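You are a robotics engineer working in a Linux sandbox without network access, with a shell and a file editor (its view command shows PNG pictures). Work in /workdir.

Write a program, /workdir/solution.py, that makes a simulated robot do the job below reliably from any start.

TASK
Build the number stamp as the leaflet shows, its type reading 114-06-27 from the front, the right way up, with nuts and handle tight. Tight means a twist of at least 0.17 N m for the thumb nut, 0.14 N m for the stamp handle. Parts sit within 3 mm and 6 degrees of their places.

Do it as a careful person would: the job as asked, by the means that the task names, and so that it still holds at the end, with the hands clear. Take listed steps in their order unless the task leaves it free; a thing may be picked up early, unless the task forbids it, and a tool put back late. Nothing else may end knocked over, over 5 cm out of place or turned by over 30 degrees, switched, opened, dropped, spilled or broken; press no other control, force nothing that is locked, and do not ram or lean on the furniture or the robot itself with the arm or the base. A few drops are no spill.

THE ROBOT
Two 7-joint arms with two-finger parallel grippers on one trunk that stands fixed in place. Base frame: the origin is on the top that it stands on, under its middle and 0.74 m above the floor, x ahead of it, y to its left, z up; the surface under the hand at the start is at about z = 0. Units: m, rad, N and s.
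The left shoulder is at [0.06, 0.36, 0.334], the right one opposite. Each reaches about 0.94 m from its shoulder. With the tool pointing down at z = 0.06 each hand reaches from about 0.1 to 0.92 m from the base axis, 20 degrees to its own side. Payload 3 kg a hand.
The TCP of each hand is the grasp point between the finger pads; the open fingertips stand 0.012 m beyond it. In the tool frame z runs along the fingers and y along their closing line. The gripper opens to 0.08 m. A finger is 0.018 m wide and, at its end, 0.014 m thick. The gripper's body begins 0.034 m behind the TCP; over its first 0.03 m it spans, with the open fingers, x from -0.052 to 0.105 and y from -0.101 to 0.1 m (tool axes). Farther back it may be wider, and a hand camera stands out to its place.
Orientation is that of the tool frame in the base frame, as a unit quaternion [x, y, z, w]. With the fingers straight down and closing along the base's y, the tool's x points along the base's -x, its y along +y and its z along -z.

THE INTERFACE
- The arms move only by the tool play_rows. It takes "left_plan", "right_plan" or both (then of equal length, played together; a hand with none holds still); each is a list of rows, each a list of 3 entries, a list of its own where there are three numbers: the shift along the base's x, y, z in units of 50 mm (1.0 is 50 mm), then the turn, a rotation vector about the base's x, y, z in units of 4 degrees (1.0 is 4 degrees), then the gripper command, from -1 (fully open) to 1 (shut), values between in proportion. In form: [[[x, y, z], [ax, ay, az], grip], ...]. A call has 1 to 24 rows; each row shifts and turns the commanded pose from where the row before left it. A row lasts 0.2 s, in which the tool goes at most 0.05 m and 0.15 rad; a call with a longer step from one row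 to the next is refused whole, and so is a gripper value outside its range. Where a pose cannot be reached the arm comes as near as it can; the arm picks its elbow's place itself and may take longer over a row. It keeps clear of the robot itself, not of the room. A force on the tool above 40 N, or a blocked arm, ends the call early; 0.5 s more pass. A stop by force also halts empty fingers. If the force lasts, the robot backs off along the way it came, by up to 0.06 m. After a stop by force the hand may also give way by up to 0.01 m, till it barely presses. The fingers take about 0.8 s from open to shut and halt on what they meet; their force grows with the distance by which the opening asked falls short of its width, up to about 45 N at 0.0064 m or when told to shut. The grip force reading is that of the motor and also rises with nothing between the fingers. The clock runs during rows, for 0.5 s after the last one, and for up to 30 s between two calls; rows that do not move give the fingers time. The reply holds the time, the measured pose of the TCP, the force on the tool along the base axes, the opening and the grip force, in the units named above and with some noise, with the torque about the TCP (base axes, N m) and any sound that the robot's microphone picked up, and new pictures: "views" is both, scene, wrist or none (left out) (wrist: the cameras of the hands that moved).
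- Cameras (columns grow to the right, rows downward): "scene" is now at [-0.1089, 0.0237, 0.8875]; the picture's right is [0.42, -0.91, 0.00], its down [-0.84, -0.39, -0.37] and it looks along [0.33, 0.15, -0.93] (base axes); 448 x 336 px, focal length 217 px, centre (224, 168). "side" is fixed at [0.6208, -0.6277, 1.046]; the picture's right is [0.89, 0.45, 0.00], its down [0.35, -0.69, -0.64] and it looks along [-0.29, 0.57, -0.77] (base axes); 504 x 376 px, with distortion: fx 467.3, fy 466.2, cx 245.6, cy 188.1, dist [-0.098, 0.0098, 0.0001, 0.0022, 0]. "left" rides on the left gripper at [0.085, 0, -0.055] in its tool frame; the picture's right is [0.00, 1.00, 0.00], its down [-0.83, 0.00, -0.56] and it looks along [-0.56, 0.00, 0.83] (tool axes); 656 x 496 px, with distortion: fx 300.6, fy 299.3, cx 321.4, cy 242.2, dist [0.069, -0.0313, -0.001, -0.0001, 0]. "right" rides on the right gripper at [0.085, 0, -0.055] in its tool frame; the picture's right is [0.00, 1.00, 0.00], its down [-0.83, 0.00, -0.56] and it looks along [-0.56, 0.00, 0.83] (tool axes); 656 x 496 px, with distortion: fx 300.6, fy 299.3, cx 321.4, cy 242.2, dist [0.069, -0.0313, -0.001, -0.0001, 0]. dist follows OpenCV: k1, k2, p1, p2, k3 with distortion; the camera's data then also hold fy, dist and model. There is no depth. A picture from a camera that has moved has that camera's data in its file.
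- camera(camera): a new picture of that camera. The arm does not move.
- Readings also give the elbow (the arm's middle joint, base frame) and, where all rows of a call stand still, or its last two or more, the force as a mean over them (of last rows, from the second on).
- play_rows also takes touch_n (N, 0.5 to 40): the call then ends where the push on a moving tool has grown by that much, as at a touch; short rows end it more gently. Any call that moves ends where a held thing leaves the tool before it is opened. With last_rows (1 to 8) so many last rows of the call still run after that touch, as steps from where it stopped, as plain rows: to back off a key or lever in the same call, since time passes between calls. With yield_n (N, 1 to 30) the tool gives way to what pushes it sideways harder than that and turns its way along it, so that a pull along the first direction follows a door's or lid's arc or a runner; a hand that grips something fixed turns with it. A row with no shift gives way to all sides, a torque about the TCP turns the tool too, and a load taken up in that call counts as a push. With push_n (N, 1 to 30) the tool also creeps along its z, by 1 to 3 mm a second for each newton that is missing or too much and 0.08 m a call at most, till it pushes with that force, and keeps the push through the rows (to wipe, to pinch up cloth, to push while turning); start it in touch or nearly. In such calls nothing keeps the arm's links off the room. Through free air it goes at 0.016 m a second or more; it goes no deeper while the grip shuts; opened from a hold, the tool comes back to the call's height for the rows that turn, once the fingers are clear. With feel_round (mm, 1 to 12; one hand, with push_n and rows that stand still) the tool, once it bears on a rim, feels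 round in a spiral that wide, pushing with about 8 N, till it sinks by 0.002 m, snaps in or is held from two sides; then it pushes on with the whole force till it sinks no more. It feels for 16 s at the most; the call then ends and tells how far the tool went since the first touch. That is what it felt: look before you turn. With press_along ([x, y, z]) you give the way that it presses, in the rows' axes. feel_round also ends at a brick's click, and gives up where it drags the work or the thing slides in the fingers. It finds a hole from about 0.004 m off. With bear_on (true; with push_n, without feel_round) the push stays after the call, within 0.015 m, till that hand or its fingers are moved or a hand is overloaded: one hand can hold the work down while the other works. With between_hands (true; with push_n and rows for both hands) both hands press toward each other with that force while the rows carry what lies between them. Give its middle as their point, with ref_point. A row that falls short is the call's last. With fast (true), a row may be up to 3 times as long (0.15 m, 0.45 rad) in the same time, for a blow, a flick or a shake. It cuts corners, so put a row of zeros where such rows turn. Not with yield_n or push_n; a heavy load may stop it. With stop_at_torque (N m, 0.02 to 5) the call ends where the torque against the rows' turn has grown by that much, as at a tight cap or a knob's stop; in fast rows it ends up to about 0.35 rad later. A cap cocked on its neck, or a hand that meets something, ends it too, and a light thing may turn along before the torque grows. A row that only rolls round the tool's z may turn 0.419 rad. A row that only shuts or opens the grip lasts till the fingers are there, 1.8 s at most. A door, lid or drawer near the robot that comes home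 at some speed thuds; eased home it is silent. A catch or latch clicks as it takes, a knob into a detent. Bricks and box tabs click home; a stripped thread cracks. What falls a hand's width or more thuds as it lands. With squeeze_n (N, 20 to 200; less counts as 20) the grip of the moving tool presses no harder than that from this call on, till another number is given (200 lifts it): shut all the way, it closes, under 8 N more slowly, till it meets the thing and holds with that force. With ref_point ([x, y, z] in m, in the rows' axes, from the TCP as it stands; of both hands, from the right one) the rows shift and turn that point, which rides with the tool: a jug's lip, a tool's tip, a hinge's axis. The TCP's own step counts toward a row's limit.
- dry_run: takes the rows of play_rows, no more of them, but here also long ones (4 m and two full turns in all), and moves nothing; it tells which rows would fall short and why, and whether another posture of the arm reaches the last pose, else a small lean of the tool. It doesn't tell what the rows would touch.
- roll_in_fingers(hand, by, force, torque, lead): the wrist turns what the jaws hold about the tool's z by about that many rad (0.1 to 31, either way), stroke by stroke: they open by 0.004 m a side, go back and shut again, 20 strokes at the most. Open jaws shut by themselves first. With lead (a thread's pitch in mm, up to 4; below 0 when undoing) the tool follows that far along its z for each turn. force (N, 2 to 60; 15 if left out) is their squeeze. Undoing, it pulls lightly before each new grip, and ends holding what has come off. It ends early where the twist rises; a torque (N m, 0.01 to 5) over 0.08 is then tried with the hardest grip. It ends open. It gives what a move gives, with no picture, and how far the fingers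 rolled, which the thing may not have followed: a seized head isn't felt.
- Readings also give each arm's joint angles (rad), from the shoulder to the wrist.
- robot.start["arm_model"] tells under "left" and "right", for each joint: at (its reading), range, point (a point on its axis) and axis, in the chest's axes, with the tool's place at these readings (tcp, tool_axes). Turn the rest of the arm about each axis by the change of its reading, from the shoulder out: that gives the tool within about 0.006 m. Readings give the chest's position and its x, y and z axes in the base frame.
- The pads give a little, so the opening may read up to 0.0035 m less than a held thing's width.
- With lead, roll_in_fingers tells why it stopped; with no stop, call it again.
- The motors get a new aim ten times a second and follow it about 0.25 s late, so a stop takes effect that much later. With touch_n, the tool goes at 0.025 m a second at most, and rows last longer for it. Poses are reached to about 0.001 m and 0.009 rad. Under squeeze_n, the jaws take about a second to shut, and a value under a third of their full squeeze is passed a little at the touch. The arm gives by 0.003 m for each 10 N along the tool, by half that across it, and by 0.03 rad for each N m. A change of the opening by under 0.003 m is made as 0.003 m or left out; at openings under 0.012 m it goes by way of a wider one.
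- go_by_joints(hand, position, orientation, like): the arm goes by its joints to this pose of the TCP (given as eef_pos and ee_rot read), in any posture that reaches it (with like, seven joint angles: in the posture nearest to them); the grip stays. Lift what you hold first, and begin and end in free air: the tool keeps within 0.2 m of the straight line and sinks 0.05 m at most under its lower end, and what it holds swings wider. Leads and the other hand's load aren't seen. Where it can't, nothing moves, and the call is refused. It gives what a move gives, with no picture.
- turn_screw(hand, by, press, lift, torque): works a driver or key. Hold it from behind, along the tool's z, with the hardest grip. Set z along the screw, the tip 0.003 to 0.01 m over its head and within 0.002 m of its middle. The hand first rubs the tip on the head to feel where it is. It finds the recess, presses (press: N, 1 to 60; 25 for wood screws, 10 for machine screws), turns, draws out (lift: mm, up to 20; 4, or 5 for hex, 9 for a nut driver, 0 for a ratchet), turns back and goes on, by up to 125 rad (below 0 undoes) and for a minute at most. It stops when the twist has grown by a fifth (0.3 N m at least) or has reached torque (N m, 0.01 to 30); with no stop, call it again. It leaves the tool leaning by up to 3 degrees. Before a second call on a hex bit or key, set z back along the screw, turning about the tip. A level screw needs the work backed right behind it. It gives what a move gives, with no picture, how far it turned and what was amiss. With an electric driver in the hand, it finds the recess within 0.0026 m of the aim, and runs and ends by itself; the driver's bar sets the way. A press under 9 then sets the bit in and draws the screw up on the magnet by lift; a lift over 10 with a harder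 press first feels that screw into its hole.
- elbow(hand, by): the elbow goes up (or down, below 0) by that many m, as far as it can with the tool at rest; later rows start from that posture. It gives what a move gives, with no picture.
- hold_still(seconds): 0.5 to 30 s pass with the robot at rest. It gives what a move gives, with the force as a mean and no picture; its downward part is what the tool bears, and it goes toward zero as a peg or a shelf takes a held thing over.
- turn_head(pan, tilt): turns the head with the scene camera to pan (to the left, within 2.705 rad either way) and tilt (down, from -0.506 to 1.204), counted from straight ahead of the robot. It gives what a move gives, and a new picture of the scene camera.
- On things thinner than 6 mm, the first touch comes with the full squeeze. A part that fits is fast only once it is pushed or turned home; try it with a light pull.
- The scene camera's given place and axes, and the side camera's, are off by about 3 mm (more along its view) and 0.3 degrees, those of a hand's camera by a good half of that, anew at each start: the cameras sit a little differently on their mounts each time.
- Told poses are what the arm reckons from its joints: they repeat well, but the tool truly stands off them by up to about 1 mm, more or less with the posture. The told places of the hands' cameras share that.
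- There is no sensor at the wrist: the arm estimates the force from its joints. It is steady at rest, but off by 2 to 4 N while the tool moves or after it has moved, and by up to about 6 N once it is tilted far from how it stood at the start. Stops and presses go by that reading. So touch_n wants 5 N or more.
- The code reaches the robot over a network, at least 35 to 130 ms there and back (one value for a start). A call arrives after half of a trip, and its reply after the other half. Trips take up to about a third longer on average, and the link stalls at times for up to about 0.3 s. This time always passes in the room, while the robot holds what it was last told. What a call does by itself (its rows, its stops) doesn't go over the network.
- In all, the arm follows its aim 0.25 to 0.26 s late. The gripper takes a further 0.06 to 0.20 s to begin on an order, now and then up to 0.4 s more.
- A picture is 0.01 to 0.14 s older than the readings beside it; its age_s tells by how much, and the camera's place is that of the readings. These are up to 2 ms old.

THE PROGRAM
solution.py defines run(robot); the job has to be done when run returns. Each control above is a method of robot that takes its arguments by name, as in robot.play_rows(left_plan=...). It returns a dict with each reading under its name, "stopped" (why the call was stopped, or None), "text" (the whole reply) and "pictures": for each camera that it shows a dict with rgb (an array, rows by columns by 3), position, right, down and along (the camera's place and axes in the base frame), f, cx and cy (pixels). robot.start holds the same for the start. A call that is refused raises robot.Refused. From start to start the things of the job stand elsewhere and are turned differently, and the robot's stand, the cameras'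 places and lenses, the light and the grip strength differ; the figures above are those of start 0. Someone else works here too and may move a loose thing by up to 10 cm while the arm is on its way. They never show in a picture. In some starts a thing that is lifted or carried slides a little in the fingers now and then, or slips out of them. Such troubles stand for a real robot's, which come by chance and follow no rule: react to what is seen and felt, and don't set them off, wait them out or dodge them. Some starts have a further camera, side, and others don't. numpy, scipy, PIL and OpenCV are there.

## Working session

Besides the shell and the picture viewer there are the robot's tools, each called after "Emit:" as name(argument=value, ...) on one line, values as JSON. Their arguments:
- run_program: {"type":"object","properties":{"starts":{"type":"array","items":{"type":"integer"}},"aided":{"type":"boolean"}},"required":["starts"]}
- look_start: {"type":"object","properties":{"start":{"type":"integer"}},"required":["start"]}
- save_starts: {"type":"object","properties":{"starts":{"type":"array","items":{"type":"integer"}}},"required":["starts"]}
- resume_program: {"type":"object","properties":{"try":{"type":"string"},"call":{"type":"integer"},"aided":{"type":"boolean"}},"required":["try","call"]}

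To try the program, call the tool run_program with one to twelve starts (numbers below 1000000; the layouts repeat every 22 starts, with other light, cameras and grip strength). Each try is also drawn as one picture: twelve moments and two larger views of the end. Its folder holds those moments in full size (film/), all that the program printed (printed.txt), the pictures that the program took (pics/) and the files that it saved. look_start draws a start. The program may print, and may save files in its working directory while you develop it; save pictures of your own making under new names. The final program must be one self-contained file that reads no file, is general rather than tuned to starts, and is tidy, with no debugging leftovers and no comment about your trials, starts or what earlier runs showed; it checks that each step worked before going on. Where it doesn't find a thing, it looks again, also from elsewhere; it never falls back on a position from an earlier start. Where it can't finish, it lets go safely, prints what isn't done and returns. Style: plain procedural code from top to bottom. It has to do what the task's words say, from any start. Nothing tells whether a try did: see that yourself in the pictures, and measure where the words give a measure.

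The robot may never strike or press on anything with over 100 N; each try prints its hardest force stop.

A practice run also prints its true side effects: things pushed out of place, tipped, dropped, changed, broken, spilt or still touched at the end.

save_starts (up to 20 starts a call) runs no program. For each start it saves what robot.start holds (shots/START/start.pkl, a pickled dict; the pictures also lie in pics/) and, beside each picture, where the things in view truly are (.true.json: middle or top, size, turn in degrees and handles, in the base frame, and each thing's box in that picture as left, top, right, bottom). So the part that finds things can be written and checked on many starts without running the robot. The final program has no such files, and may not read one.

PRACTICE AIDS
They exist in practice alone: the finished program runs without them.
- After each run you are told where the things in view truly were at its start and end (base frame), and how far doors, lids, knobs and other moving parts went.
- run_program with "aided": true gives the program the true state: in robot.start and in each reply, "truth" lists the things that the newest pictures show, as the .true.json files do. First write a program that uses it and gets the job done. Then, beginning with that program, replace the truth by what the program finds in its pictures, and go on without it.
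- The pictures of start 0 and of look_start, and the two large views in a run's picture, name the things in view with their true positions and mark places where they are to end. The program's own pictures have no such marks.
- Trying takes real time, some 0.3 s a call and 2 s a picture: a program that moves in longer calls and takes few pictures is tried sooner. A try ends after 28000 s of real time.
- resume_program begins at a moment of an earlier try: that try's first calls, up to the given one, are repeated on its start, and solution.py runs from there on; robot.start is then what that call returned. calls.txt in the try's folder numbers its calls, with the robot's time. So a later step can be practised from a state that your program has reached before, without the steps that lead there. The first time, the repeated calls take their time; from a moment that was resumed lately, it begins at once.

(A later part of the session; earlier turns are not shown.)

```bash
cd /workdir/dev && cat p5_find.py p6_plan.py p7_do.py
```

```text
# ---------------------------------------------------------------- finding things

BENCH = (-110.0, 720.0, -820.0, 820.0)
LOOKS = {  # height of the face that shows; its colour and spread; its patch; the plain patch round it; the play
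    "leaflet": (8, (0.45, 0.25, 0.14), (0.3, 0.08, 0.08), (-205, 205, -94, -70), (-225, 225, -120, -70), (12, 12, 0, 0, 0, 0.05)),
    "jig": (14, (-0.4, 0.25, 0.26), (0.4, 0.1, 0.1), (-128, 128, -33, 33), (-140, 140, -45, 45), (7, 7, 0, 0, 0, 0.05)),
    "rack": (16, (0.0, 0.48, -0.07), (0.5, 0.13, 0.15), (-88, 88, -78, 78), (-102, 102, -92, 92), (8, 8, 0, 0, 0, 0.07)),
    "frame": (12, (0.05, 0.44, -0.6), (0.9, 0.25, 0.3), (-113, 113, -15, 15), (-124, 124, -26, 26), (8, 7, 0, 0, 0, 0.05)),
    "rest": (8, (0.2, 0.4, -0.03), (0.4, 0.13, 0.13), (-66, 66, -23, 23), (-78, 78, -33, 33), (8, 6, 0, 0, 0, 0.07)),
    "handle": (30, (-0.2, 1.05, 0.16), (0.7, 0.35, 0.2), (-10, 10, -10, 10), (-22, 22, -22, 22), (8, 8, 0, 0, 0, 0)),
    "cover": (8, (0.14, 0.07, 0.14), (0.25, 0.07, 0.05), (-112, 112, -13, 13), (-124, 124, -27, 27), (12, 7, 0, 0, 0, 0.06)),
    "nut": (15, (0.4, 0.24, 0.2), (0.45, 0.08, 0.08), (-9, 9, -9, 9), (-17, 17, -17, 17), (5, 5, 0, 0, 0, 0)),
    "type": (41, (0.55, 0.28, 0.14), (0.35, 0.1, 0.09), (-5, 5, -8, 8), (-11, 11, -14, 14), (3, 3, 0, 0, 0, 0.2)),
}
LIES_ON = {"cover": ("jig", "rest", "nut", "frame", "rack"), "rest": ("cover",), "jig": ("frame", "cover"), "frame": ("jig",),
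           "type": ("jig", "frame", "rack")}
POCKETS = [place(x, y, 5) for y in (-56, 0, 56) for x in (-69, -23, 23, 69)]
STROKES = {  # the middle lines of the signs on the labels
    "-": [(-3.2, 0), (3.2, 0)],
    "0": [(0, 6.7), (2.3, 5.5), (3, 1.4), (2.3, -2.7), (0, -3.8), (-2.3, -2.7), (-3, 1.4), (-2.3, 5.5), (0, 6.7)],
    "1": [(-3, 4.5), (0.3, 6.7), (0.3, -3.7), (-3.2, -3.7), (3.4, -3.7)],
    "2": [(-3, 4.5), (-1.6, 6.4), (1.2, 6.5), (2.9, 4.8), (2.4, 2.5), (-2.2, -1.7), (-3.2, -3.7), (3.3, -3.7)],
    "3": [(-3, 4.8), (-1.5, 6.5), (1.3, 6.5), (2.8, 4.8), (2, 2.5), (-0.5, 1.6), (2.4, 0.6), (3.1, -1.7), (1.5, -3.7),
          (-1.5, -3.7), (-3.2, -1.9)],
    "4": [(2, -3.9), (2, 6.6), (1.2, 6.6), (-3.7, -1.3), (3.8, -1.3)],
    "5": [(2.8, 6.5), (-2.4, 6.5), (-2.7, 1.9), (0.5, 2.7), (2.8, 1.3), (3.1, -1.4), (1.3, -3.7), (-1.5, -3.7), (-3.1, -2.2)],
    "6": [(2.8, 5.2), (1, 6.7), (-1.6, 6), (-3, 2.5), (-2.7, -2), (0, -3.8), (2.6, -2.6), (3, 0.3), (1, 2.5), (-2.8, 1)],
    "7": [(-3.3, 6.5), (3.2, 6.5), (0.3, 1.5), (-1, -3.8)],
    "8": [(0, 1.7), (2.3, 2.8), (2.7, 5.2), (0, 6.8), (-2.7, 5.2), (-2.3, 2.8), (2.6, 0.4), (3, -2.2), (0, -3.9), (-3, -2.2),
          (-2.6, 0.4), (0, 1.7)],
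    "9": [(-2.8, -2.4), (-1, -3.9), (1.6, -3.2), (3, 0.3), (2.7, 4.8), (0, 6.6), (-2.6, 5.4), (-3, 2.5), (-1, 0.3), (2.8, 1.8)],
}


def tints(view):
    """Each pixel's brightness, redness and blueness, counted from the green of the bench."""
    if "tints" not in view:
        image = view["image"]
        red, green, blue = np.moveaxis(image, 2, 0)
        bench = image[(green > 1.12 * red) & (green > 1.1 * blue) & (view["free"] > 0)]
        bench = np.median(bench, axis=0) if len(bench) > 2000 else np.array([92, 120, 94])
        red, green, blue = np.moveaxis(np.log((image + 8) / (bench + 8)), 2, 0)
        view["tints"] = np.stack([(red + green + blue) / 3, red - green, blue - green], 2).astype(np.float32)
    return view["tints"]


def likeness(views, points, name):
    """How much each point has a part's colour, as a mean over the views that see it."""
    colour, spread = LOOKS[kind(name)][1:3]
    total, count = np.zeros(points.shape[:-1]), np.zeros(points.shape[:-1])
    for view in views:
        pixels = project(view, points)
        seen = is_free(view, pixels)
        total += seen * np.exp(-0.5 * (((sample(tints(view), pixels) - colour) / spread) ** 2).sum(-1))
        count += seen
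    return total / np.maximum(count, 1)


def open_ground(name, corner, cell, size):
    """A map of the cells that belong neither to the robot nor to a thing that the part can't lie on."""
    ground = np.ones(size, np.uint8)
    for ball in [MAST[0], *foot_balls("left"), *foot_balls("right")]:
        cv2.circle(ground, np.int32((ball[:2] - corner)[::-1] / cell), int((ball[3] + 10) / cell), 0, -1)
    for other, P in state["places"].items():
        if other != name and kind(other) not in LIES_ON.get(kind(name), ()):
            solids = boxes((-230, 230, -96, 300, 0, 1)) if other == "leaflet" else shape(other)["solids"]
            for outline_points in corners(P @ solids):
                cv2.fillConvexPoly(ground, cv2.convexHull(np.int32(np.rint((outline_points[:, 1::-1] - corner[::-1]) / cell))), 0)
    return cv2.erode(ground, np.ones((3, 3), np.uint8))


def patches(name, views, region, count, height=None):
    """The level poses within a region at which a part's colour fills its outline best, with their scores."""
    z, _, _, inner, outer, _ = LOOKS[kind(name)]
    cell = 3.0 if inner[1] > 50 else 1.5
    x, y = np.meshgrid(np.arange(*region[:2], cell), np.arange(*region[2:], cell), indexing="ij")
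    alike = likeness(views, np.stack([x, y, 0 * x + (height or z)], 2), name).astype(np.float32)
    alike *= open_ground(name, np.array(region[::2]), cell, x.shape)
    half = int(np.hypot(outer[0], outer[2]) / cell) + 1
    u, v = np.mgrid[-half:half + 1, -half:half + 1] * cell
    yaws = {"nut": [0], "handle": [0], "type": np.radians(np.arange(-180, 0, 15))}.get(kind(name), np.radians(np.arange(-180, 0, 4)))
    scores = []
    for yaw in yaws:
        a, b = u * np.cos(yaw) + v * np.sin(yaw), v * np.cos(yaw) - u * np.sin(yaw)
        within, about = ((a >= x0) & (a <= x1) & (b >= y0) & (b <= y1) for x0, x1, y0, y1 in (inner, outer))
        if name == "rest":
            within &= (np.abs(a) > 54) | (np.abs(b) < 5)
        kernel = within / within.sum() - (about & ~within) / (about & ~within).sum()
        scores.append(cv2.filter2D(alike, -1, kernel, borderType=cv2.BORDER_CONSTANT))
    best, turn = np.max(scores, axis=0), np.argmax(scores, axis=0)
    found = []
    while len(found) < count and best.max() > 0.1:
        i = np.unravel_index(best.argmax(), best.shape)
        found.append((float(best[i]), place(x[i], y[i], 0, yaws[turn[i]])))
        best[np.hypot(x - x[i], y - y[i]) < max(15, inner[1] / 4)] = -1
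    return found


def bench_region(views):
    """The limits in x and y of the green top that the robot stands on."""
    xs, ys = np.arange(*BENCH[:2], 10), np.arange(*BENCH[2:], 10)
    x, y = np.meshgrid(xs, ys, indexing="ij")
    green = np.zeros(x.shape, bool)
    for view in views:
        pixels = project(view, np.stack([x, y, 0 * x], 2))
        green |= is_free(view, pixels) & (np.abs(sample(tints(view), pixels)[..., 1:]).max(2) < 0.1)
    rows, columns = xs[green.mean(1) > 0.2], ys[green.mean(0) > 0.3]
    return (rows[0], rows[-1], columns[0], columns[-1]) if len(rows) and len(columns) else BENCH


def region_about(T, reach):
    x0, x1, y0, y1 = state["bench"]
    return max(T[0, 3] - reach, x0), min(T[0, 3] + reach, x1), max(T[1, 3] - reach, y0), min(T[1, 3] + reach, y1)


def settle(name, views, T):
    """Fits a part from a rough level pose, trying the ways in which it may lie."""
    wide = np.array(LOOKS[kind(name)][5])
    if name == "cover":
        T, _ = fit(name, views, raised(T, 4), wide, (3, 3, 6, 0, 0.05, 0.02))
        tries = [(place(*T[:2, 3], z, yaw_of(T)) @ spin(0, roll)) for z, roll in
                 ((0, 0), (12, 0), (7, 0.3), (7, -0.3), (10, 0.6), (10, -0.6))]
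        fits = [fit(name, views, P, (6, 4, 0, 0, 0.06, 0.015), (3, 3, 3, 0.1, 0.03, 0.02)) for P in tries]
        return max(fits, key=lambda found: found[1] - 0.08 * abs(found[0][2, 1]))
    if name == "frame":
        tab = likeness(views, carry(T, [[(x, s * y, 5) for x in (-5, 0, 5) for y in (20, 23, 26)] for s in (1, -1)]), "handle")
        T = T @ spin(2, np.pi * (tab[0].sum() > tab[1].sum()))
    return fit(name, views, T, wide, wide / 2)


def find(name, views, region):
    """The best fitting pose of a part within a region, or None."""
    spots = patches(name, views, region, {"nut": 12, "handle": 4, "rest": 6}.get(kind(name), 3))
    fits = [(*settle(name, views, T), score) for score, T in spots]
    T, met, score = max(fits, key=lambda found: found[1] + found[2], default=(None, 0, 0))
    trace("find", name, [(f[0][:3, 3].round(), round(f[1], 2), round(f[2], 2)) for f in fits])
    state.setdefault("log", {})[name] = (met, score, sorted(f[1] + f[2] for f in fits)[-2:][0] if fits else 0)
    return T if met > 0.3 else None


def sign_picture(sign, blur):
    """How a sign shows on its label, at four pixels to the mm."""
    picture = np.ones((69, 45), np.float32)
    cv2.polylines(picture, [np.int32(np.rint(np.array(STROKES[sign]) * [4, -4] + [22, 34]))], False, 0.2, 8)
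    if sign != "-":
        picture[58:65, 2:43] = 0.35
    return cv2.GaussianBlur(picture, (0, 0), blur)[2:-2, 2:-2]


def read_label(views, T):
    """The sign on the type at a pose, how well it matches, and the pose in which it stands the right way up."""
    x, y = np.meshgrid(np.arange(-6.25, 6.3, 0.25), np.arange(9.25, -9.3, -0.25))
    points = carry(T, np.stack([x, y, 0 * x + 36], 2))
    scores = {(sign, turn): [] for sign in STROKES for turn in (0, 2)}
    seen = [(cv2.contourArea(np.float32(pixels[[0, 0, -1, -1], [0, -1, -1, 0]])), view, pixels)
            for view in views for pixels in [project(view, points)] if is_free(view, pixels).all()]
    for area, view, pixels in sorted(seen, key=lambda sight: -sight[0])[:3]:
        label = sample(view["image"], pixels, cv2.INTER_CUBIC)[..., 1]
        for (sign, turn), matches in scores.items():
            picture = sign_picture(sign, 1 + 60 / np.sqrt(area + 20))
            matches.append(cv2.matchTemplate(np.rot90(label, turn).copy(), picture, cv2.TM_CCOEFF_NORMED).max())
    sign, turn = max(scores, key=lambda key: sum(scores[key]))
    state["margin"] = np.mean(scores[sign, turn]) - max(np.mean(v) for k, v in scores.items() if k[0] != sign)
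    return sign, np.mean(scores[sign, turn] or [0]), T @ spin(2, turn * np.pi / 2)


# ---------------------------------------------------------------- choosing grasps

TILTS = np.radians([0, 10, -10, 20, -20, 30, -30, 40, -40, 50, 60, 70])
ROUND = [(yaw, 0, 0) for yaw in range(0, 360, 20)]
HOLDS = {  # turns of the jaws (degrees, width's change, cost); width; places along it; fingertip heights with their costs
    "frame": ([(0, 0, 0), (180, 0, 0)], 32, (0, 25, -25, 50, -50, 75, -75, 100, -100), ((2, 0), (7.5, 0.1))),
    "type": ([(0, 0, 0), (180, 0, 0), (90, -6, 0.8), (270, -6, 0.8)], 20, (0,), ((18, 0), (25, 0.5))),
    "cover": ([(0, 0, 0), (180, 0, 0)], 30, (0, 25, -25, 50, -50, 75, -75, 100, -100), ((0.5, 0),)),
    "nut": (ROUND, 23, (0,), ((2.5, 0),)),
    "handle": (ROUND, 30, (0,), ((16, 0),)),
}


def grasps(name):
    """The ways to hold a part, cheapest first: cost, the tool's pose in the part's axes, width."""
    turns, width, places, floors = HOLDS[kind(name)]
    found = []
    for (yaw, change, turn_cost), x, (floor, floor_cost), tilt in itertools.product(turns, places, floors, TILTS):
        z = floor + FINGERTIP * np.cos(tilt) + 9 * abs(np.sin(tilt))
        cost = turn_cost + floor_cost + (x / 55) ** 2 + 2 * abs(tilt) + 2 * tilt ** 2
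        found.append((cost, place(x, 0, z, np.radians(yaw)) @ spin(1, tilt) @ DOWN, width + change))
    return sorted(found, key=lambda grasp: grasp[0])


def hover_above(tool, carried, solids):
    """The pose straight above a tool pose at which the hand and what it carries are free to travel."""
    lifts = np.arange(30.0, 130, 10)
    moving = np.array([raised(tool, lift) for lift in lifts])[:, None] @ carried
    clear = (lowest(moving) >= LOOSE_TOP + 12) & (box_gap(moving, solids) >= 16)
    return raised(tool, lifts[clear.argmax()] if clear.any() else 70)


def access(name, hand, T, grasp, drops=(0,)):
    """How a hand can come down to hold a part at a pose: cost, posture above it, jaws' opening, drop."""
    _, G, width = grasp
    solids = obstacles(name)
    near = solids[point_gap_each(T[:3, 3], solids) < 260]
    for drop, spare in itertools.product(drops, (16, 10, 6)):
        tool = raised(T, drop) @ G
        path = np.array([raised(tool, lift) for lift in (0, 15, 30)])[:, None]
        own = raised(T, drop) @ shape(name)["solids"]
        fingers, body = path @ finger_boxes(width + spare), path @ BODY
        around = np.concatenate([near, own])
        if min(box_gap(fingers, around).min(), lowest(fingers).min()) > 0.2 and min(box_gap(body, around).min(), lowest(body).min()) > 3:
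            carried = np.concatenate([BODY, finger_boxes(width + spare), inv(G) @ shape(name)["solids"]])
            cost, q = best_posture(hand, [hover_above(tool, carried, near), tool], solids)
            return cost + (16 - spare) / 25 + drop / 10, q, width + spare, drop
    return np.inf, None, 0, 0


def point_gap_each(point, solids):
    return np.array([point_gap(point, [solid]) for solid in solids])


def plan_move(name, T, goals, drops=(0,), barred=(), limit=14.0):
    """The cheapest way for one hand to take a part from a pose to one of the goals, or None."""
    best, known = None, {}
    for (index, grasp), hand in itertools.product(enumerate(grasps(name)), OTHER):
        if grasp[0] + 0.6 > limit:
            break
        if (hand, index) in barred:
            continue
        taking = access(name, hand, T, grasp)
        for goal in goals if grasp[0] + taking[0] + 0.3 < limit else []:
            key = hand, grasp[2], (np.round(goal @ grasp[1], 1) + 0).tobytes()
            if key not in known:
                known[key] = access(name, hand, goal, grasp, drops)
            cost = grasp[0] + taking[0] + known[key][0]
            if cost < limit:
                best = {"cost": cost, "hand": hand, "index": index, "grasp": grasp, "goal": goal, "take": taking, "put": known[key]}
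                limit = cost - 0.1
    return best


# ---------------------------------------------------------------- looking round

SURVEY = {"left": [(230, 480, 400), (380, 300, 430), (380, 60, 430), (200, 150, 400)],
          "right": [(230, -480, 400), (380, -300, 430), (200, -170, 400)]}
THINGS = ("leaflet", "jig", "rack", "frame", "rest", "cover", "handle", "nut 1", "nut 2")


def looking_down(x, y, z, yaw=0.0):
    """The tool's pose that puts its camera at a point, looking straight down."""
    return place(x, y, z, yaw) @ spin(1, 0.598) @ DOWN @ place(-85, 0, 55)


def clear_the_way():
    for hand in OTHER:
        T = tool_pose(hand)
        glide(hand, raised(T, max(0, 345 - T[2, 3])))
        glide(hand, place(min(0, 480 - T[0, 3])) @ tool_pose(hand))
    for hand in sorted(OTHER, key=lambda h: tool_pose(h)[1, 3] * MIRROR[h]):
        park(hand)


def calibrate(hand):
    views = []
    for width in (16, 46, 80):
        set_jaws(hand, width)
        views.append(look(hand))
    state["mount"][hand], met = camera_mount(views)
    trace("mount", hand, state["mount"][hand][:3, 3], met)


def survey():
    views = []
    for hand, points in SURVEY.items():
        for point in points:
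            if go_to(hand, looking_down(*point)):
                if point == points[0]:
                    calibrate(hand)
                views.append(look(hand))
    state["bench"] = bench_region(views)
    for name in THINGS:
        T = find(name, views, state["bench"])
        if T is not None:
            state["places"][name] = T
    for k, pocket in enumerate(POCKETS):
        T, met = fit("type", views, state["places"]["rack"] @ pocket, (3, 3, 0, 0, 0, 0), (2, 2, 0, 0, 0, 0.03))
        sign, match, T = read_label(views, T)
        trace("type", k, sign, round(match, 2), round(met, 2))
        if match > 0.5:
            state["places"][f"type {sign} {k}"] = T
```

```bash
cd /workdir/dev && cat dbg.py xlib.py x3.py tr.sh vw.py mk.sh lib.py; ls ../runs
```

```text
import pickle, time, os
np.set_printoptions(precision=2, suppress=True, linewidth=250)
def trace(*a):
    open('trace.txt', 'a').write('[%d %.0f] ' % (state.get('calls', 0), state['reading']['clock']) + ' '.join(str(round(x, 2) if isinstance(x, float) else x) for x in a) + '\n')
class Counted:
    def __init__(s, r): s.r = r; s.Refused = r.Refused; s.start = r.start
    def __getattr__(s, n):
        def f(**k):
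            out = getattr(s.r, n)(**k)
            state['calls'] = state.get('calls', 0) + 1
            if out.get('truth'): state['truth'] = out['truth']
            if out.get('stopped'): trace('STOP', n, out['stopped'])
            return out
        return f
_look = look
def look(hand):
    v = _look(hand); state['n'] = state.get('n', 0) + 1; v['n'] = state['n']
    pickle.dump(({**v, 'image': np.clip(v['image'] + .5, 0, 255).astype(np.uint8), 'truth': state.get('truth')}, dict(state['places'])), open('v%03d.pkl' % state['n'], 'wb'))
    return v
_fit = fit
def fit(name, views, T, *a, **k):
    U, met = _fit(name, views, T, *a, **k)
    if state.get('logfits'):
        d = difference(T, U); trace('  fit', name, [v.get('n') for v in views], 'at', U[:3, 3], 'moved', d[0], np.degrees(d[1]), 'met', float(met))
        pickle.dump((name, [v.get('n') for v in views], U), open('fits.pkl', 'ab'))
    return U, met
def checkpoint(tag):
    trace('CHECKPOINT', tag); pickle.dump({k: v for k, v in state.items() if k not in ('robot', 'reading')}, open(f'state_{tag}.pkl', 'wb'))
def begin(robot, file=None):
    state.update(robot=Counted(robot), reading=robot.start, places={}, held={}, grip={h: -1.0 for h in OTHER}, parked={h: None for h in OTHER}, mount={h: np.eye(4) for h in OTHER})
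    if file: state.update(pickle.load(open(file, 'rb')))
def force(hand): return np.array(state['reading'][hand + '_contact_force'])
def tell(tag, hand):
    r = state['reading']; trace(tag, tool_pose(hand)[:3, 3], 'F', force(hand), 'M', r[hand + '_moment'], 'open', opening(hand), 'grip', r[hand + '_grasp_force'], '|', ' / '.join(l for l in r['text'].split('\n') if not l.startswith(('left_', 'right_', 'chest', 'head', 'clock', 'truth')))[:420])

def take(name, plan):
    hand = plan['hand']; _, G, width = plan['grasp']; _, q, wide, _ = plan['take']
    set_jaws(hand, wide); trace('travel', travel(hand, q))
    views = [look(hand)]
    T, met = fit(name, views, state['places'][name], (6, 6, 0, 0, 0, 0.04), (3, 3, 0, 0, 0, 0.03))
    glide(hand, raised(T @ G, 18), 10); views.append(look(hand))
    T, met = fit(name, views[1:], T, (0,) * 6, (2, 2, 0, 0, 0, 0.02))
    glide(hand, T @ G, 5, touch_n=8); tell('at grasp', hand); trace('err', *difference(T @ G, tool_pose(hand)))
    set_jaws(hand, 0); stand(hand, 3); tell('closed', hand)
    del state['places'][name]; state['held'][hand] = name, inv(tool_pose(hand)) @ T
    rise(hand); call('hold_still', seconds=1); tell('lifted', hand)
    in_hand(hand, look(hand))
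def in_hand(hand, v):
    name, H = state['held'][hand]
    T, met = fit(name, [v], v['tool'] @ H, (3, 2, 0, 0, 0.04, 0.02), (2, 1.5, 1, 0.02, 0.03, 0.02), pivot=v['tool'])
    state['held'][hand] = name, inv(v['tool']) @ T; v['held'][name] = T

def put(name, plan, host, rel, entry, depth=3):
    P = state['places']; hand = plan['hand']; trace('travel', travel(hand, plan['put'][1]))
    rel = inv(P[host]) @ plan['goal']
    for h in (None, entry + 7):
        if h: glide(hand, raised(P[host] @ rel, h) @ inv(state['held'][hand][1]), 10)
        v = look(hand); in_hand(hand, v); P[host], met = fit(host, [v], P[host], (2, 2, 0, 0, 0, 0.01), (2, 2, 1, 0.003, 0.003, 0.01))
    aim = P[host] @ rel @ inv(state['held'][hand][1]); trace('in hand', state['held'][hand][1][:3].ravel())
    glide(hand, raised(aim, entry + 2), 3); trace('err', *difference(aim, tool_pose(hand)))
    glide(hand, raised(aim, -depth), 2, touch_n=8); tell('down', hand); trace('err', *difference(aim, tool_pose(hand)))
    return aim, P[host] @ rel
def release(name, plan, T):
    hand = plan['hand']; set_jaws(hand, plan['put'][2]); state['held'][hand] = None; state['places'][name] = T; rise(hand); v = look(hand)
    U, met = fit(name, [v], T, (2, 2, 2, 0, 0, 0.0), (2, 2, 2, 0.02, 0.02, 0.02))
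def near_truth(T):
    trace('truth', [(t['name'], t['centre'], t['yaw'], t['foot_top_z']) for t in state['truth'] if norm(np.array(t['centre'][:2]) * 1000 - T[:2, 3]) < 9])

def run(robot):
    begin(robot, '/workdir/runs/011_start10/state_frame.pkl'); P = state['places']; state['calls'] = 66
    P['frame'] = P['jig'] = place(245, -1, 0, -np.pi / 2); P['frame'] = raised(P['jig'], 17)
    free = [n for n in P if kind(n) == 'type']
    for i, ch in enumerate('114-06-27'):
        name = [n for n in free if n.split()[1] == ch][0]; free.remove(name)
        plan = plan_move(name, P[name], [P['frame'] @ place(18 * (i - 4), 0, 0)]); hand = plan['hand']
        trace('=====', name, hand, plan['cost'], plan['grasp'][1][:3].ravel(), plan['take'][2:], plan['put'][2:])
        take(name, plan); aim, T = put(name, plan, 'frame', None, 15)
        if difference(aim, tool_pose(hand))[0][2] > 8:
            stand(hand, 5, push_n=8, feel_round=3, press_along=[0, 0, -1]); tell('felt', hand); trace('err', *difference(aim, tool_pose(hand)))
        release(name, plan, T); near_truth(T)
    checkpoint('types')
d=${1:-$(ls -dt /workdir/runs/* | head -1)}; case $d in /*) ;; *) d=/workdir/runs/$d;; esac; echo $d
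grep -v -e 'STOP play_rows stopped in row.*changed by as much' -e 'travel True' -e '] find' -e '] type' $d/trace.txt | sed -e 's/left joints allow[^/]*//; s/right joints allow[^/]*//; s/the force on the tool changed by as much as was asked.*/TOUCH/; s/  */ /g; s/\[ /[/g; s/ \]/]/g'
from lib import *
# vw.py rundir cols half scale n n n ... : views with the fits drawn
d='/workdir/runs/'+sys.argv[1]; cols=int(sys.argv[2]); half=int(sys.argv[3]); sc=float(sys.argv[4])
fits=[]
if os.path.exists(d+'/fits.pkl'):
    f=open(d+'/fits.pkl','rb')
    while True:
        try: fits.append(pickle.load(f))
        except EOFError: break
ims=[]
for n in map(int,sys.argv[5:]):
    v,state['places']=pickle.load(open(d+'/v%03d.pkl'%n,'rb'))
    items=list({a:(a,U) for a,ns,U in fits if n in ns}.values())
    im=overlay(v,items,sc)[::-1,::-1] if not half else crop(v,items,half,sc,at=carry(v['tool'],[0,0,18]))
    im=im.copy(); cv2.putText(im,str(n),(5,20),0,.7,(255,255,0),2); ims.append(im)
sheet(ims,cols)
cd /workdir/dev; cat p1_base.py p2_motion.py p3_vision.py p4_parts.py p5_find.py p6_plan.py p7_do.py "$@" > ../solution.py; python -m pyflakes ../solution.py 2>/dev/null; python -c "compile(open('../solution.py').read(),'s','exec')"
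import glob, pickle, json, os, time, sys
for _f in ['p1_base','p2_motion','p3_vision','p4_parts','p5_find','p6_plan']:
    if os.path.exists(f'/workdir/dev/{_f}.py'): exec(compile(open(f'/workdir/dev/{_f}.py').read(), _f, 'exec'))
np.set_printoptions(precision=2,suppress=True,linewidth=200)
def trace(*a): pass
def rundir(n): return sorted(glob.glob(f'/workdir/runs/008_start{n}')+glob.glob(f'/workdir/runs/009_start{n}')+glob.glob(f'/workdir/runs/010_start{n}'))[-1]
def pics(n,kind=''): return [pickle.load(open(f,'rb')) for f in sorted(glob.glob(rundir(n)+f'/snap_*{kind}*.pkl'))]
def mk(p): return make_view(p['hand'],p,p['tool'],p['opening'],p['q'])
def truth(n):
    out={}
    ts=[t for p in pics(n) for t in p['truth'] or []]
    for f in glob.glob(f'/workdir/shots/{n}/pics/*.true.json'): ts+=json.load(open(f))['things']
    for t in ts:
        c=np.array(t['centre'])*1000
        if not any(norm(c-np.array(u['centre'])*1000)<5 for u in out.get(t['name'],[])): out.setdefault(t['name'],[]).append(t)
    return out
state.update(mount={h:np.eye(4) for h in OTHER},places={},held={})
def calib(n):
    f=f'/tmp/mount{n}.pkl'
    if not os.path.exists(f):
        P=pics(n)[:11]; pickle.dump({P[i]['hand']:camera_mount([mk(p) for p in P[i:i+3]])[0] for i in (0,6)},open(f,'wb'))
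    state['mount']=pickle.load(open(f,'rb'))
def true_pose(t,kind_):
    c=np.array(t['centre'])*1000; T=place(c[0],c[1],t['foot_top_z'][0]*1000,np.radians(t['yaw']))
    return T@place(y=7) if kind_=='frame' else T
def overlay(v,items,scale=3):
    im=cv2.resize(np.clip(v['image'],0,255).astype(np.uint8),None,fx=scale,fy=scale,interpolation=cv2.INTER_CUBIC)
    for name,T in items:
        for u in project(v,carry(T,edges_in_sight(name)(v,T)[:,:3])): cv2.circle(im,(int((u[0]+.5)*scale),int((u[1]+.5)*scale)),1,(0,255,255),-1)
    return im
def crop(v,items,half=60,scale=3,at=None):
    im=np.pad(overlay(v,items,scale),((900,900),(900,900),(0,0))); u=(np.clip(project(v,items[0][1][:3,3]+[0,0,12] if at is None else at),0,[655,495])*scale).astype(int)+900; h=int(half*scale)
    return im[u[1]-h:u[1]+h,u[0]-h:u[0]+h][::-1,::-1]
def sheet(ims,cols,f='/tmp/m.png'):
    ims=list(ims)+[0*ims[0]]*(-len(ims)%cols); cv2.imwrite(f,np.vstack([np.hstack(ims[i:i+cols]) for i in range(0,len(ims),cols)])[...,::-1])
003_start3
004_start8
005_start3
006_start20
007_start10
008_start0
008_start3
009_start1
009_start10
009_start11
009_start2
009_start4
009_start5
009_start6
009_start7
009_start8
009_start9
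010_start12
010_start13
010_start14
010_start15
010_start16
010_start17
010_start18
010_start19
010_start20
010_start21
011_start10
012_start10
013_start10
```

```bash
cd /workdir/dev && sh tr.sh 013_start10 | cut -c1-330 | tail -150; tail -60 ../runs/013_start10/calls.txt | cut -c1-200
```

```text
[129 176] fit type 4 3 [36] at [244.64 32.73 78.27] moved [-0.36 -0.52 0.43] [0.27 0.39 -0.1] met 0.85
[129 176] fit frame [36] at [243.86 -0.27 17.21] moved [-0.78 0.13 -0.21] [-0.05 -0. -0.02] met 0.97
[131 177] fit type 4 3 [37] at [243.42 35.33 39.11] moved [0.19 0.19 -0.11] [0. -0.08 1.05] met 0.83
[131 177] fit frame [37] at [243.82 -0.35 17.59] moved [-0.04 -0.09 0.38] [0.02 0. -0.07] met 0.94
[131 177] in hand [1. -0.01 -0.01 2.74 -0.01 -1. -0. 0.28 -0.01 0. -1. 29.45]
[132 179] err [0.65 0.4 17.1] [0. 0. 0.]
[133 180] down [244.3 38.9 62.7] F [-0.3 -1.2 1.] M [0.24, -0.12, 0.05] open 20.0 grip 41.1 | / stopped in row 4 (right hand): TOUCH
[133 180] err [0.25 0.9 15.7] [0. 0. 0.]
[134 180] STOP play_rows stopped in row 5 (right hand): it sank and bears again, or is held from two sides; the commanded pose is now the measured one
[134 189] felt [243.6 36.5 45.2] F [1.5 -0.3 0.5] M [-0.06, 0.17, 0.17] open 20.0 grip 41.6 | / the right tool went since the first touch: [-0.0007, -0.0025, -0.0173] / stopped in row 5 (right hand): it sank and bears again, or is held from two sides; the commanded pose is now the measured one
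[134 189] err [-0.45 -1.5 -1.8] [0.03 0. 0.]
[137 192] fit type 4 3 [38] at [243.69 35.45 15.31] moved [-0.14 -0.2 -2.2] [0.01 0.11 -0.27] met 0.97
[137 192] truth [('number type', [0.244, 0.036, 0.033], -91.0, [0.015, 0.051])]
[137 192] ===== type - 2 right 1.19 [0.98 -0. -0.17 0. -0. -1. 0. 0. -0.17 0. -0.98 31.38] (36, 0) (36, 0)
[141 196] fit type - 2 [39] at [264.77 231.28 5.] moved [-1.46 0.83 0.] [0. 0. 0.26] met 0.91
[143 198] fit type - 2 [40] at [265.12 231.24 5.] moved [0.35 -0.04 0.] [0. 0. -0.13] met 0.97
[144 199] at grasp [264.6 231.3 36.2] F [0.5 -1.3 -1.1] M [0.24, -0.12, 0.44] open 36.0 grip 0.0 | 
[144 199] err [-0.52 0.06 -0.18] [0. 0. 0.]
[146 202] closed [264.7 231.4 36.3] F [0.5 -1.1 -1.] M [0.22, -0.11, 0.43] open 19.6 grip 41.1 | 
[148 205] lifted [264.4 230.9 96.6] F [0.2 -1.6 -0.2] M [0.21, -0.06, 0.05] open 19.5 grip 41.1 | 
[149 205] fit type - 2 [41] at [264.8 228.67 65.32] moved [-0.03 -2.06 0.02] [-3.02 -0.96 0.04] met 0.81
[152 208] fit type - 2 [42] at [243.94 14.9 77.81] moved [-0.05 -0.04 0.07] [0.09 -0.07 -0.04] met 0.76
[152 208] fit frame [42] at [243.48 -0.2 17.4] moved [-0.34 0.16 -0.19] [-0. 0.02 -0.46] met 0.99
[154 210] fit type - 2 [43] at [243.42 17.52 39.53] moved [-0.02 -0.72 0.41] [0.52 -0.18 -0.04] met 0.72
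[154 210] fit frame [43] at [243.8 -0.2 17.49] moved [0.33 -0. 0.09] [-0.01 -0.03 0.47] met 0.94
[154 210] in hand [0.98 0. -0.22 8.39 0. -1. 0.01 0.04 -0.22 -0.01 -0.98 29.75]
[155 211] err [0.12 0.19 17.6] [-0. 0. -0.]
[156 212] down [243.9 19.3 63.1] F [-0.2 -0.2 0.7] M [-0.01, -0.1, 0.14] open 19.5 grip 40.6 | / stopped in row 4 (right hand): TOUCH
[156 212] err [-0.28 -0.21 14.8] [-0. 0. -0.]
[157 212] STOP play_rows stopped in row 5 (right hand): it sank and bears again, or is held from two sides; the commanded pose is now the measured one
[157 217] felt [244.8 17.5 46.4] F [0.4 -1.1 0.] M [0.14, 0.02, 0.3] open 19.5 grip 41.1 | / the right tool went since the first touch: [0.0007, -0.002, -0.0166] / stopped in row 5 (right hand): it sank and bears again, or is held from two sides; the commanded pose is now the measured one
[157 217] err [0.62 -2.01 -1.9] [-0. 0.01 0.]
[160 220] fit type - 2 [44] at [244.96 18.22 14.75] moved [1.16 0.42 -2.7] [0.05 0.15 0.03] met 0.97
[160 220] truth [('dash type', [0.246, 0.017, 0.033], -90.0, [0.015, 0.051])]
[160 220] ===== type 0 0 left 2.35 [-0.98 0. -0.17 0. 0. 1. 0. 0. 0.17 0. -0.98 31.38] (36, 0) (36, 0)
[164 229] refused left 2 [-0.36 -0.38 0.5 2.92 1.52 0.54 -1.81] [-0.19 0.13 0.76 2.82 2.56 -0.41 -3.43] [422. 316. 185.] [251. 321. 96.] it found no way there; nothing moved
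[165 231] refused left 1 [-0.31 -0.13 0.67 2.87 2.01 0.07 -2.59] [-0.19 0.13 0.76 2.82 2.56 -0.41 -3.43] [384. 330. 125.] [251. 321. 96.] it found no way there; nothing moved
[166 233] refused left 0 [-0.2 0. 0.66 2.85 2.26 -0.17 -2.98] [-0.19 0.13 0.76 2.82 2.56 -0.41 -3.43] [328. 330. 103.] [251. 321. 96.] it found no way there; nothing moved
[167 234] refused left 2 [-0.19 -0.09 0.57 2.72 2.32 -0.48 -3.31] [-0.19 0.13 0.76 2.82 2.56 -0.41 -3.43] [368. 384. 181.] [251. 321. 96.] it found no way there; nothing moved
[168 235] refused left 1 [-0.12 0.02 0.6 2.77 2.44 -0.44 -3.37] [-0.19 0.13 0.76 2.82 2.56 -0.41 -3.43] [313. 350. 132.] [251. 321. 96.] it found no way there; nothing moved
[169 236] refused left 0 [-0.09 0.07 0.62 2.8 2.49 -0.42 -3.38] [-0.19 0.13 0.76 2.82 2.56 -0.41 -3.43] [283. 335. 112.] [251. 321. 96.] it found no way there; nothing moved
[170 238] refused left 2 [-0.15 -0.05 0.57 2.7 2.46 -0.48 -3.55] [-0.19 0.13 0.76 2.82 2.56 -0.41 -3.43] [354. 354. 166.] [251. 321. 96.] it found no way there; nothing moved
[171 239] refused left 1 [-0.11 0.04 0.61 2.76 2.5 -0.44 -3.48] [-0.19 0.13 0.76 2.82 2.56 -0.41 -3.43] [305. 335. 125.] [251. 321. 96.] it found no way there; nothing moved
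[172 240] refused left 0 [-0.09 0.08 0.62 2.79 2.54 -0.42 -3.47] [-0.19 0.13 0.76 2.82 2.56 -0.41 -3.43] [278. 327. 109.] [251. 321. 96.] it found no way there; nothing moved
[172 240] travel False
[173 240] fit type 0 0 [45] at [251.51 320.74 5.] moved [0.81 -0.48 0.] [0. 0. 1.95] met 0.79
[175 242] fit type 0 0 [46] at [251.01 320.41 5.] moved [-0.51 -0.34 0.] [0. 0. -0.46] met 0.85
[176 244] at grasp [251.1 319.3 36.3] F [-1. -0.1 0.8] M [-0.01, 0.01, -0.07] open 35.7 grip 0.1 | 
[176 244] err [0.09 -1.11 -0.08] [0. -0. -0.]
[178 246] closed [251.2 319.3 36.3] F [-0.6 -0.2 1.] M [-0.01, 0.04, -0.05] open 19.2 grip 41.2 | 
[180 249] lifted [250.6 319.6 95.8] F [-1. -0.2 -1.3] M [0.05, -0.16, -0.33] open 19.2 grip 41.0 | 
[181 249] fit type 0 0 [47] at [250.45 320.71 64.4] moved [0.04 -0.04 -0.11] [0.39 -0.08 0.29] met 0.98
[181 249] refused left 2 [-0.17 0.14 0.75 2.82 2.55 -0.41 -3.39] [0.79 -0.05 0.66 2.72 1.16 0.43 -1.87] [251. 320. 96.] [109. -47. 141.] it found no way there; nothing moved
[181 249] refused left 1 [-0.17 0.14 0.75 2.82 2.55 -0.41 -3.39] [0.31 0.04 0.71 2.77 1.85 0.01 -2.63] [251. 320. 96.] [307. 107. 106.] it found no way there; nothing moved
[186 258] fit type 0 0 [48] at [243.71 -0.67 76.3] moved [0.03 -1.93 -0.69] [-1.7 0.02 0.12] met 0.96
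[186 258] fit frame [48] at [245.69 -1.76 17.44] moved [1.89 -1.56 -0.05] [0.07 0.04 -0.18] met 0.84
[188 260] fit type 0 0 [49] at [245.95 -1.24 40.16] moved [-0.09 0.35 0.16] [0.36 0.06 -0.01] met 0.94
[188 260] fit frame [49] at [245.96 -1.68 17.56] moved [0.26 0.08 0.12] [0. -0.01 0.06] met 0.88
[188 260] in hand [-0.98 0.01 0.19 -6.14 0.01 1. 0. -0.13 -0.19 0. -0.98 31.35]
[189 261] err [-0.2 -0.22 16.9] [0. -0. 0.]
[190 263] down [245.4 -2.1 46.5] F [-0.2 0.7 1.2] M [-0.12, -0.07, 0.05] open 19.2 grip 41.3 | 
[190 263] err [-0.6 -0.42 -3.] [0. -0. -0.01]
[193 266] fit type 0 0 [50] at [245.64 -0.4 16.02] moved [-0.32 1.28 -1.54] [-0.43 -0. -0.18] met 0.91
[193 266] truth [('stamp frame', [0.239, 0.0, 0.04], -90.0, [0.017, 0.063]), ('number type', [0.245, 0.001, 0.033], -91.0, [0.015, 0.051])]
[193 266] ===== type 6 7 right 0.65 [1. -0. -0. 0. -0. -1. 0. 0. -0. 0. -1. 30.] (36, 0) (36, 0)
[199 276] fit type 6 7 [51] at [327.66 195.22 5.] moved [-0.72 0.62 0.] [0. 0. -0.21] met 0.91
[201 278] fit type 6 7 [52] at [327.78 195.63 5.] moved [0.12 0.4 0.] [0. 0. -0.03] met 0.99
[202 280] at grasp [328. 195.5 35.4] F [-0.2 -1.8 -0.9] M [0.06, -0.12, 0.38] open 36.5 grip 0.0 | 
[202 280] err [0.22 -0.13 0.4] [0.01 0. -0.01]
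[204 282] closed [328. 195.4 35.4] F [-0.2 -1.7 -0.8] M [0.05, -0.14, 0.38] open 19.2 grip 41.2 | 
[206 285] lifted [327.7 195.2 94.5] F [2.1 -0.9 0.5] M [0.08, 0.27, 0.09] open 19.2 grip 41.0 | 
[207 285] fit type 6 7 [53] at [327.17 197.37 63.15] moved [-0.33 2.19 -0.95] [1.17 0.46 -1.15] met 0.91
[209 288] fit type 6 7 [54] at [245.2 -17.64 76.26] moved [0.03 0.13 -0.19] [-0.28 -0.03 0.12] met 0.9
[209 288] fit frame [54] at [244.68 0.43 17.22] moved [-1.28 2.11 -0.34] [-0.04 -0.02 0.15] met 0.94
[211 289] fit type 6 7 [55] at [244.6 -17.33 39.61] moved [-0.06 -0.11 0.27] [0.36 0.08 0.11] met 0.91
[211 289] fit frame [55] at [245.03 0.61 17.31] moved [0.35 0.18 0.09] [-0. -0.01 -0.05] met 0.95
[211 289] in hand [1. 0.01 0.02 -2.31 0.01 -1. -0.01 0.23 0.02 0.01 -1. 31.26]
[212 291] err [1.04 -0.19 16.86] [-0. -0. 0.]
[213 292] down [245.2 -19.4 62.4] F [0.2 -1.1 0.4] M [0.24, 0.06, 0.05] open 19.2 grip 40.9 | / stopped in row 4 (right hand): TOUCH
[213 292] err [0.14 -0.29 13.76] [-0.01 -0. 0.]
[214 292] STOP play_rows stopped in row 5 (right hand): it sank and bears again, or is held from two sides; the commanded pose is now the measured one
[214 298] felt [243.6 -16.1 46.1] F [-0.8 -1.4 0.4] M [0.3, -0.19, 0.12] open 19.2 grip 40.7 | / the right tool went since the first touch: [-0.0016, 0.003, -0.0161] / stopped in row 5 (right hand): it sank and bears again, or is held from two sides; the commanded pose is now the measured one
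[214 298] err [-1.46 3.01 -2.54] [0. 0.01 0.]
[217 301] fit type 6 7 [56] at [243.52 -16.71 14.89] moved [-1.5 0.69 -2.45] [0.13 -0.06 0.08] met 0.94
[217 301] truth [('number type', [0.244, -0.017, 0.033], -90.0, [0.015, 0.051])]
[217 301] ===== type - 8 right 1.2 [1. -0. -0. 0. -0. -1. 0. 0. -0. 0. -1. 30.] (36, 0) (36, 0)
[220 305] fit type - 8 [57] at [359.86 340.62 5.] moved [-1.6 0.95 0.] [0. 0. 0.11] met 0.9
[222 307] fit type - 8 [58] at [359.89 340.8 5.] moved [0.03 0.18 0.] [0. 0. 0.07] met 0.94
[223 309] at grasp [360.1 340.7 34.5] F [-0.9 -1.3 0.7] M [0.0, -0.19, 0.36] open 36.3 grip 0.1 | 
[223 309] err [0.21 -0.1 -0.5] [-0. 0. 0.]
[225 311] closed [360.2 340.5 35.7] F [-1.8 -0.1 2.] M [-0.11, -0.32, 0.12] open 19.2 grip 40.9 | 
[227 314] lifted [359.9 340.2 95.] F [0.8 -1.6 -0.3] M [0.14, -0.1, 0.22] open 19.2 grip 40.8 | 
[228 314] fit type - 8 [59] at [359.93 339.38 64.71] moved [0.34 -1.05 0.41] [-0.84 -0.13 -0.11] met 0.93
[230 318] fit type - 8 [60] at [244.34 -37.01 77.37] moved [-0.27 -0.62 0.45] [0.15 0.2 -0.02] met 0.87
[230 318] fit frame [60] at [243.71 0.66 17.12] moved [-1.32 0.06 -0.19] [-0. -0.01 0.1] met 0.92
[232 319] fit type - 8 [61] at [243.7 -35.26 39.41] moved [0.09 0.09 -0.13] [-0.13 0.08 0.98] met 0.93
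[232 319] fit frame [61] at [243.72 0.78 17.14] moved [0.01 0.11 0.02] [-0.01 -0.01 -0.05] met 0.92
[232 319] in hand [1. -0.01 -0.02 1.33 -0.01 -1. -0. 0.25 -0.02 0. -1. 29.97]
[233 320] err [0.25 -0.19 17.4] [0. -0. 0.01]
[234 322] down [244.6 -33.6 58.4] F [1. -2.4 -0.3] M [0.2, 0.05, 0.29] open 19.2 grip 41.3 | / stopped in row 6 (right hand): TOUCH
[234 322] err [0.75 0.71 11.2] [-0. 0. 0.]
[235 322] STOP play_rows stopped in row 5 (right hand): it sank and bears again, or is held from two sides; the commanded pose is now the measured one
[235 327] felt [244.2 -35.1 45.6] F [0.1 -0.7 1.] M [0.04, -0.19, 0.35] open 19.2 grip 41.4 | / the right tool went since the first touch: [-0.0004, -0.0015, -0.0129] / stopped in row 5 (right hand): it sank and bears again, or is held from two sides; the commanded pose is now the measured one
[235 327] err [0.35 -0.79 -1.6] [-0.01 -0. -0.]
[238 330] fit type - 8 [62] at [244.13 -35.22 14.76] moved [0.4 -0. -2.45] [-0.14 0.04 -0.2] met 0.92
[238 330] truth [('dash type', [0.245, -0.036, 0.033], -91.0, [0.015, 0.051])]
[238 330] ===== type 2 9 left 1.03 [-1. 0. 0. 0. 0. 1. 0. 0. -0. 0. -1. 30.] (36, 0) (36, 0)
[243 338] fit type 2 9 [63] at [369.52 294.07 5.] moved [0.84 -0.14 0.] [0. 0. 0.2] met 0.85
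[245 340] fit type 2 9 [64] at [369.53 294.18 5.] moved [0.01 0.11 0.] [0. 0. -0.02] met 0.94
[246 342] at grasp [369.5 293.7 35.6] F [-0.2 -0.4 1.6] M [0.07, -0.04, -0.03] open 36.1 grip 0.1 | 
[246 342] err [-0.03 -0.48 0.6] [-0.01 0.01 -0.]
[248 344] closed [369.4 293.7 35.6] F [-0.1 -0.3 1.7] M [0.07, -0.04, -0.03] open 19.2 grip 41.0 | 
[250 347] lifted [369.2 293.8 95.2] F [0. 0.7 -0.8] M [-0.12, 0.07, -0.25] open 19.2 grip 41.0 | 
[251 347] fit type 2 9 [65] at [369.61 291.43 63.85] moved [0.29 -2.86 -0.75] [-1.16 -0.24 0.99] met 0.95
[253 350] fit type 2 9 [66] at [243.79 -56.67 74.96] moved [0.03 -0.64 -0.59] [0.48 0.17 -0.05] met 0.77
[253 350] fit frame [66] at [245.01 -0.31 17.22] moved [1.29 -1.09 0.08] [0. 0.01 -0.22] met 0.9
[255 351] fit type 2 9 [67] at [245.8 -53.97 39.29] moved [0.05 0.15 -0.06] [0.34 -0.1 -0.08] met 0.75
[255 351] fit frame [67] at [244.8 -1.02 17.34] moved [-0.2 -0.71 0.12] [0.03 -0.02 0.1] met 0.86
[255 351] in hand [-1. 0.02 0. -2.76 0.02 1. -0.01 0.38 -0. -0.01 -1. 32.01]
[256 353] err [-0.22 -0.05 17.56] [0. -0. -0.01]
[257 354] down [244.4 -52.8 62.6] F [-0.6 -0.3 1.5] M [0.07, 0.05, 0.06] open 19.2 grip 40.7 | / stopped in row 5 (left hand): TOUCH
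[257 354] err [-0.22 -0.55 13.16] [0. -0. -0.01]
[258 354] STOP play_rows stopped in row 5 (left hand): the force on the tool passed its limit at 40 N (the readings are from after the stop); the commanded pose is now the measured one
[258 361] felt [245.9 -55.2 45.8] F [0.4 0. 1.3] M [0.05, 0.19, -0.06] open 19.2 grip 41.2 | / the left tool went since the first touch: [0.0017, -0.0026, -0.0168] / stops so far: 1, the hardest at 40 N / stopped in row 5 (left hand): the force on the tool passed its limit at 40 N (the readings are from after the stop); the comm
[258 361] err [1.28 -2.95 -3.64] [0. 0. -0.01]
[261 364] fit type 2 9 [68] at [246.3 -54.42 15.68] moved [1.59 0.6 -1.75] [-0.01 -0.51 -0.46] met 0.88
[261 364] truth [('number type', [0.246, -0.054, 0.033], -91.0, [0.015, 0.051])]
[261 364] ===== type 7 4 left 1.55 [-1. 0. 0. 0. 0. 1. 0. 0. -0. 0. -1. 30.] (36, 0) (36, 0)
[264 369] fit type 7 4 [69] at [306.14 330.56 5.] moved [0.31 -0.05 0.] [0. 0. -0.19] met 0.88
[266 371] fit type 7 4 [70] at [306. 330.29 5.] moved [-0.14 -0.27 0.] [0. 0. -0.] met 0.91
[267 373] at grasp [306. 329.4 35.5] F [1.1 0. 1.] M [0.03, 0.27, 0.06] open 36.1 grip 0.0 | / stops so far: 1, the hardest at 40 N
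[267 373] err [0. -0.89 0.5] [0. 0. 0.]
[269 375] closed [306. 329.5 35.6] F [1.3 0. 0.8] M [0.03, 0.29, 0.05] open 19.2 grip 41.0 | / stops so far: 1, the hardest at 40 N
[271 378] lifted [306.1 330.1 95.7] F [0.2 -0.7 -1.7] M [0.18, 0.17, -0.15] open 19.2 grip 41.5 | stops so far: 1, the hardest at 40 N
[272 378] fit type 7 4 [71] at [306.53 328.2 64.21] moved [0.35 -2.63 -0.89] [-1.52 -0.3 0.03] met 0.98
[273 380] refused left 2 [0.93 0.09 -0.77 2.78 -1.86 -0.47 1.24] [1.18 0.2 -0.01 2.5 0. 0.44 -0.41] [322. 160. 139.] [245. -73. 107.] it found no way there; nothing moved
[273 380] refused left 1 [0.93 0.09 -0.77 2.78 -1.86 -0.47 1.24] [1.05 0.15 -0.39 2.64 -0.93 -0.02 0.42] [322. 160. 139.] [386. 23. 131.] it found no way there; nothing moved
[276 384] STOP go_by_joints stopped (left hand): the held thing left the tool; the commanded pose is now the measured one
[276 386] travel False
[277 386] fit type 7 4 [72] at [262.82 -69.52 76.61] moved [-0.4 0.96 0.03] [-2.26 -0.16 -0.14] met 0.58
[277 386] fit frame [72] at [245.91 -0.94 17.44] moved [1.1 0.08 0.09] [0.02 -0.03 -0.02] met 0.93
[279 388] fit type 7 4 [73] at [248.27 -70.91 40.28] moved [1.86 2.36 0.19] [2.24 0.03 -0.03] met 0.46
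[279 388] fit frame [73] at [245.63 -0.81 17.49] moved [-0.28 0.13 0.05] [0.06 0.01 0.02] met 0.87
[279 388] in hand [-1. -0. 0.03 1.41 -0. 1. -0. 1.59 -0.03 -0. -1. 31.38]
[280 390] err [0.72 0.42 16.66] [-0. -0. -0.]
[281 392] down [243.3 -74.5 45.8] F [0.3 0.1 1.7] M [0.16, -0.02, 0.0] open 0.0 grip 30.0 | / stops so far: 1, the hardest at 40 N
[281 392] err [-0.68 0.62 -3.04] [-0. -0. -0.]
[284 395] fit type 7 4 [74] at [245.53 -72.42 16.23] moved [0.03 0.39 -1.28] [-0.15 0.25 0.37] met 0.7
[284 395] truth []
[284 395] CHECKPOINT types
225 311.1 s play_rows
226 312.5 s play_rows
227 314.1 s hold_still
228 314.2 s camera
229 317.7 s go_by_joints
230 317.8 s camera
231 319.3 s play_rows
232 319.4 s camera
233 320.5 s play_rows
234 322.3 s play_rows
235 327.2 s play_rows
236 328.4 s play_rows
237 329.6 s play_rows
238 329.7 s camera
239 330.9 s play_rows
240 332.2 s go_by_joints
241 335.4 s go_by_joints
242 338.3 s go_by_joints
243 338.4 s camera
244 340.0 s play_rows
245 340.1 s camera
246 341.6 s play_rows
247 343.0 s play_rows
248 344.2 s play_rows
249 345.6 s play_rows
250 347.2 s hold_still
251 347.3 s camera
252 349.8 s go_by_joints
253 349.9 s camera
254 351.4 s play_rows
255 351.5 s camera
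256 352.6 s play_rows
257 354.2 s play_rows
258 361.1 s play_rows
259 362.6 s play_rows
260 363.8 s play_rows
261 363.9 s camera
262 365.2 s play_rows
263 369.3 s go_by_joints
264 369.4 s camera
265 371.1 s play_rows
266 371.2 s camera
267 372.6 s play_rows
268 374.0 s play_rows
269 375.2 s play_rows
270 376.6 s play_rows
271 378.3 s hold_still
272 378.4 s camera
273 380.1 s go_by_joints
274 382.5 s go_by_joints
275 383.9 s go_by_joints
276 386.2 s go_by_joints
277 386.3 s camera
278 388.1 s play_rows
279 388.2 s camera
280 389.5 s play_rows
281 392.1 s play_rows
282 393.5 s play_rows
283 394.7 s play_rows
284 394.9 s camera
```

```bash
cd /workdir/dev && python vw.py 013_start10 3 70 4 35 41 53 59 65 71 && python -c "
import cv2; print(cv2.imread('/tmp/m.png').shape)"
```

```text
(1120, 1680, 3)
```

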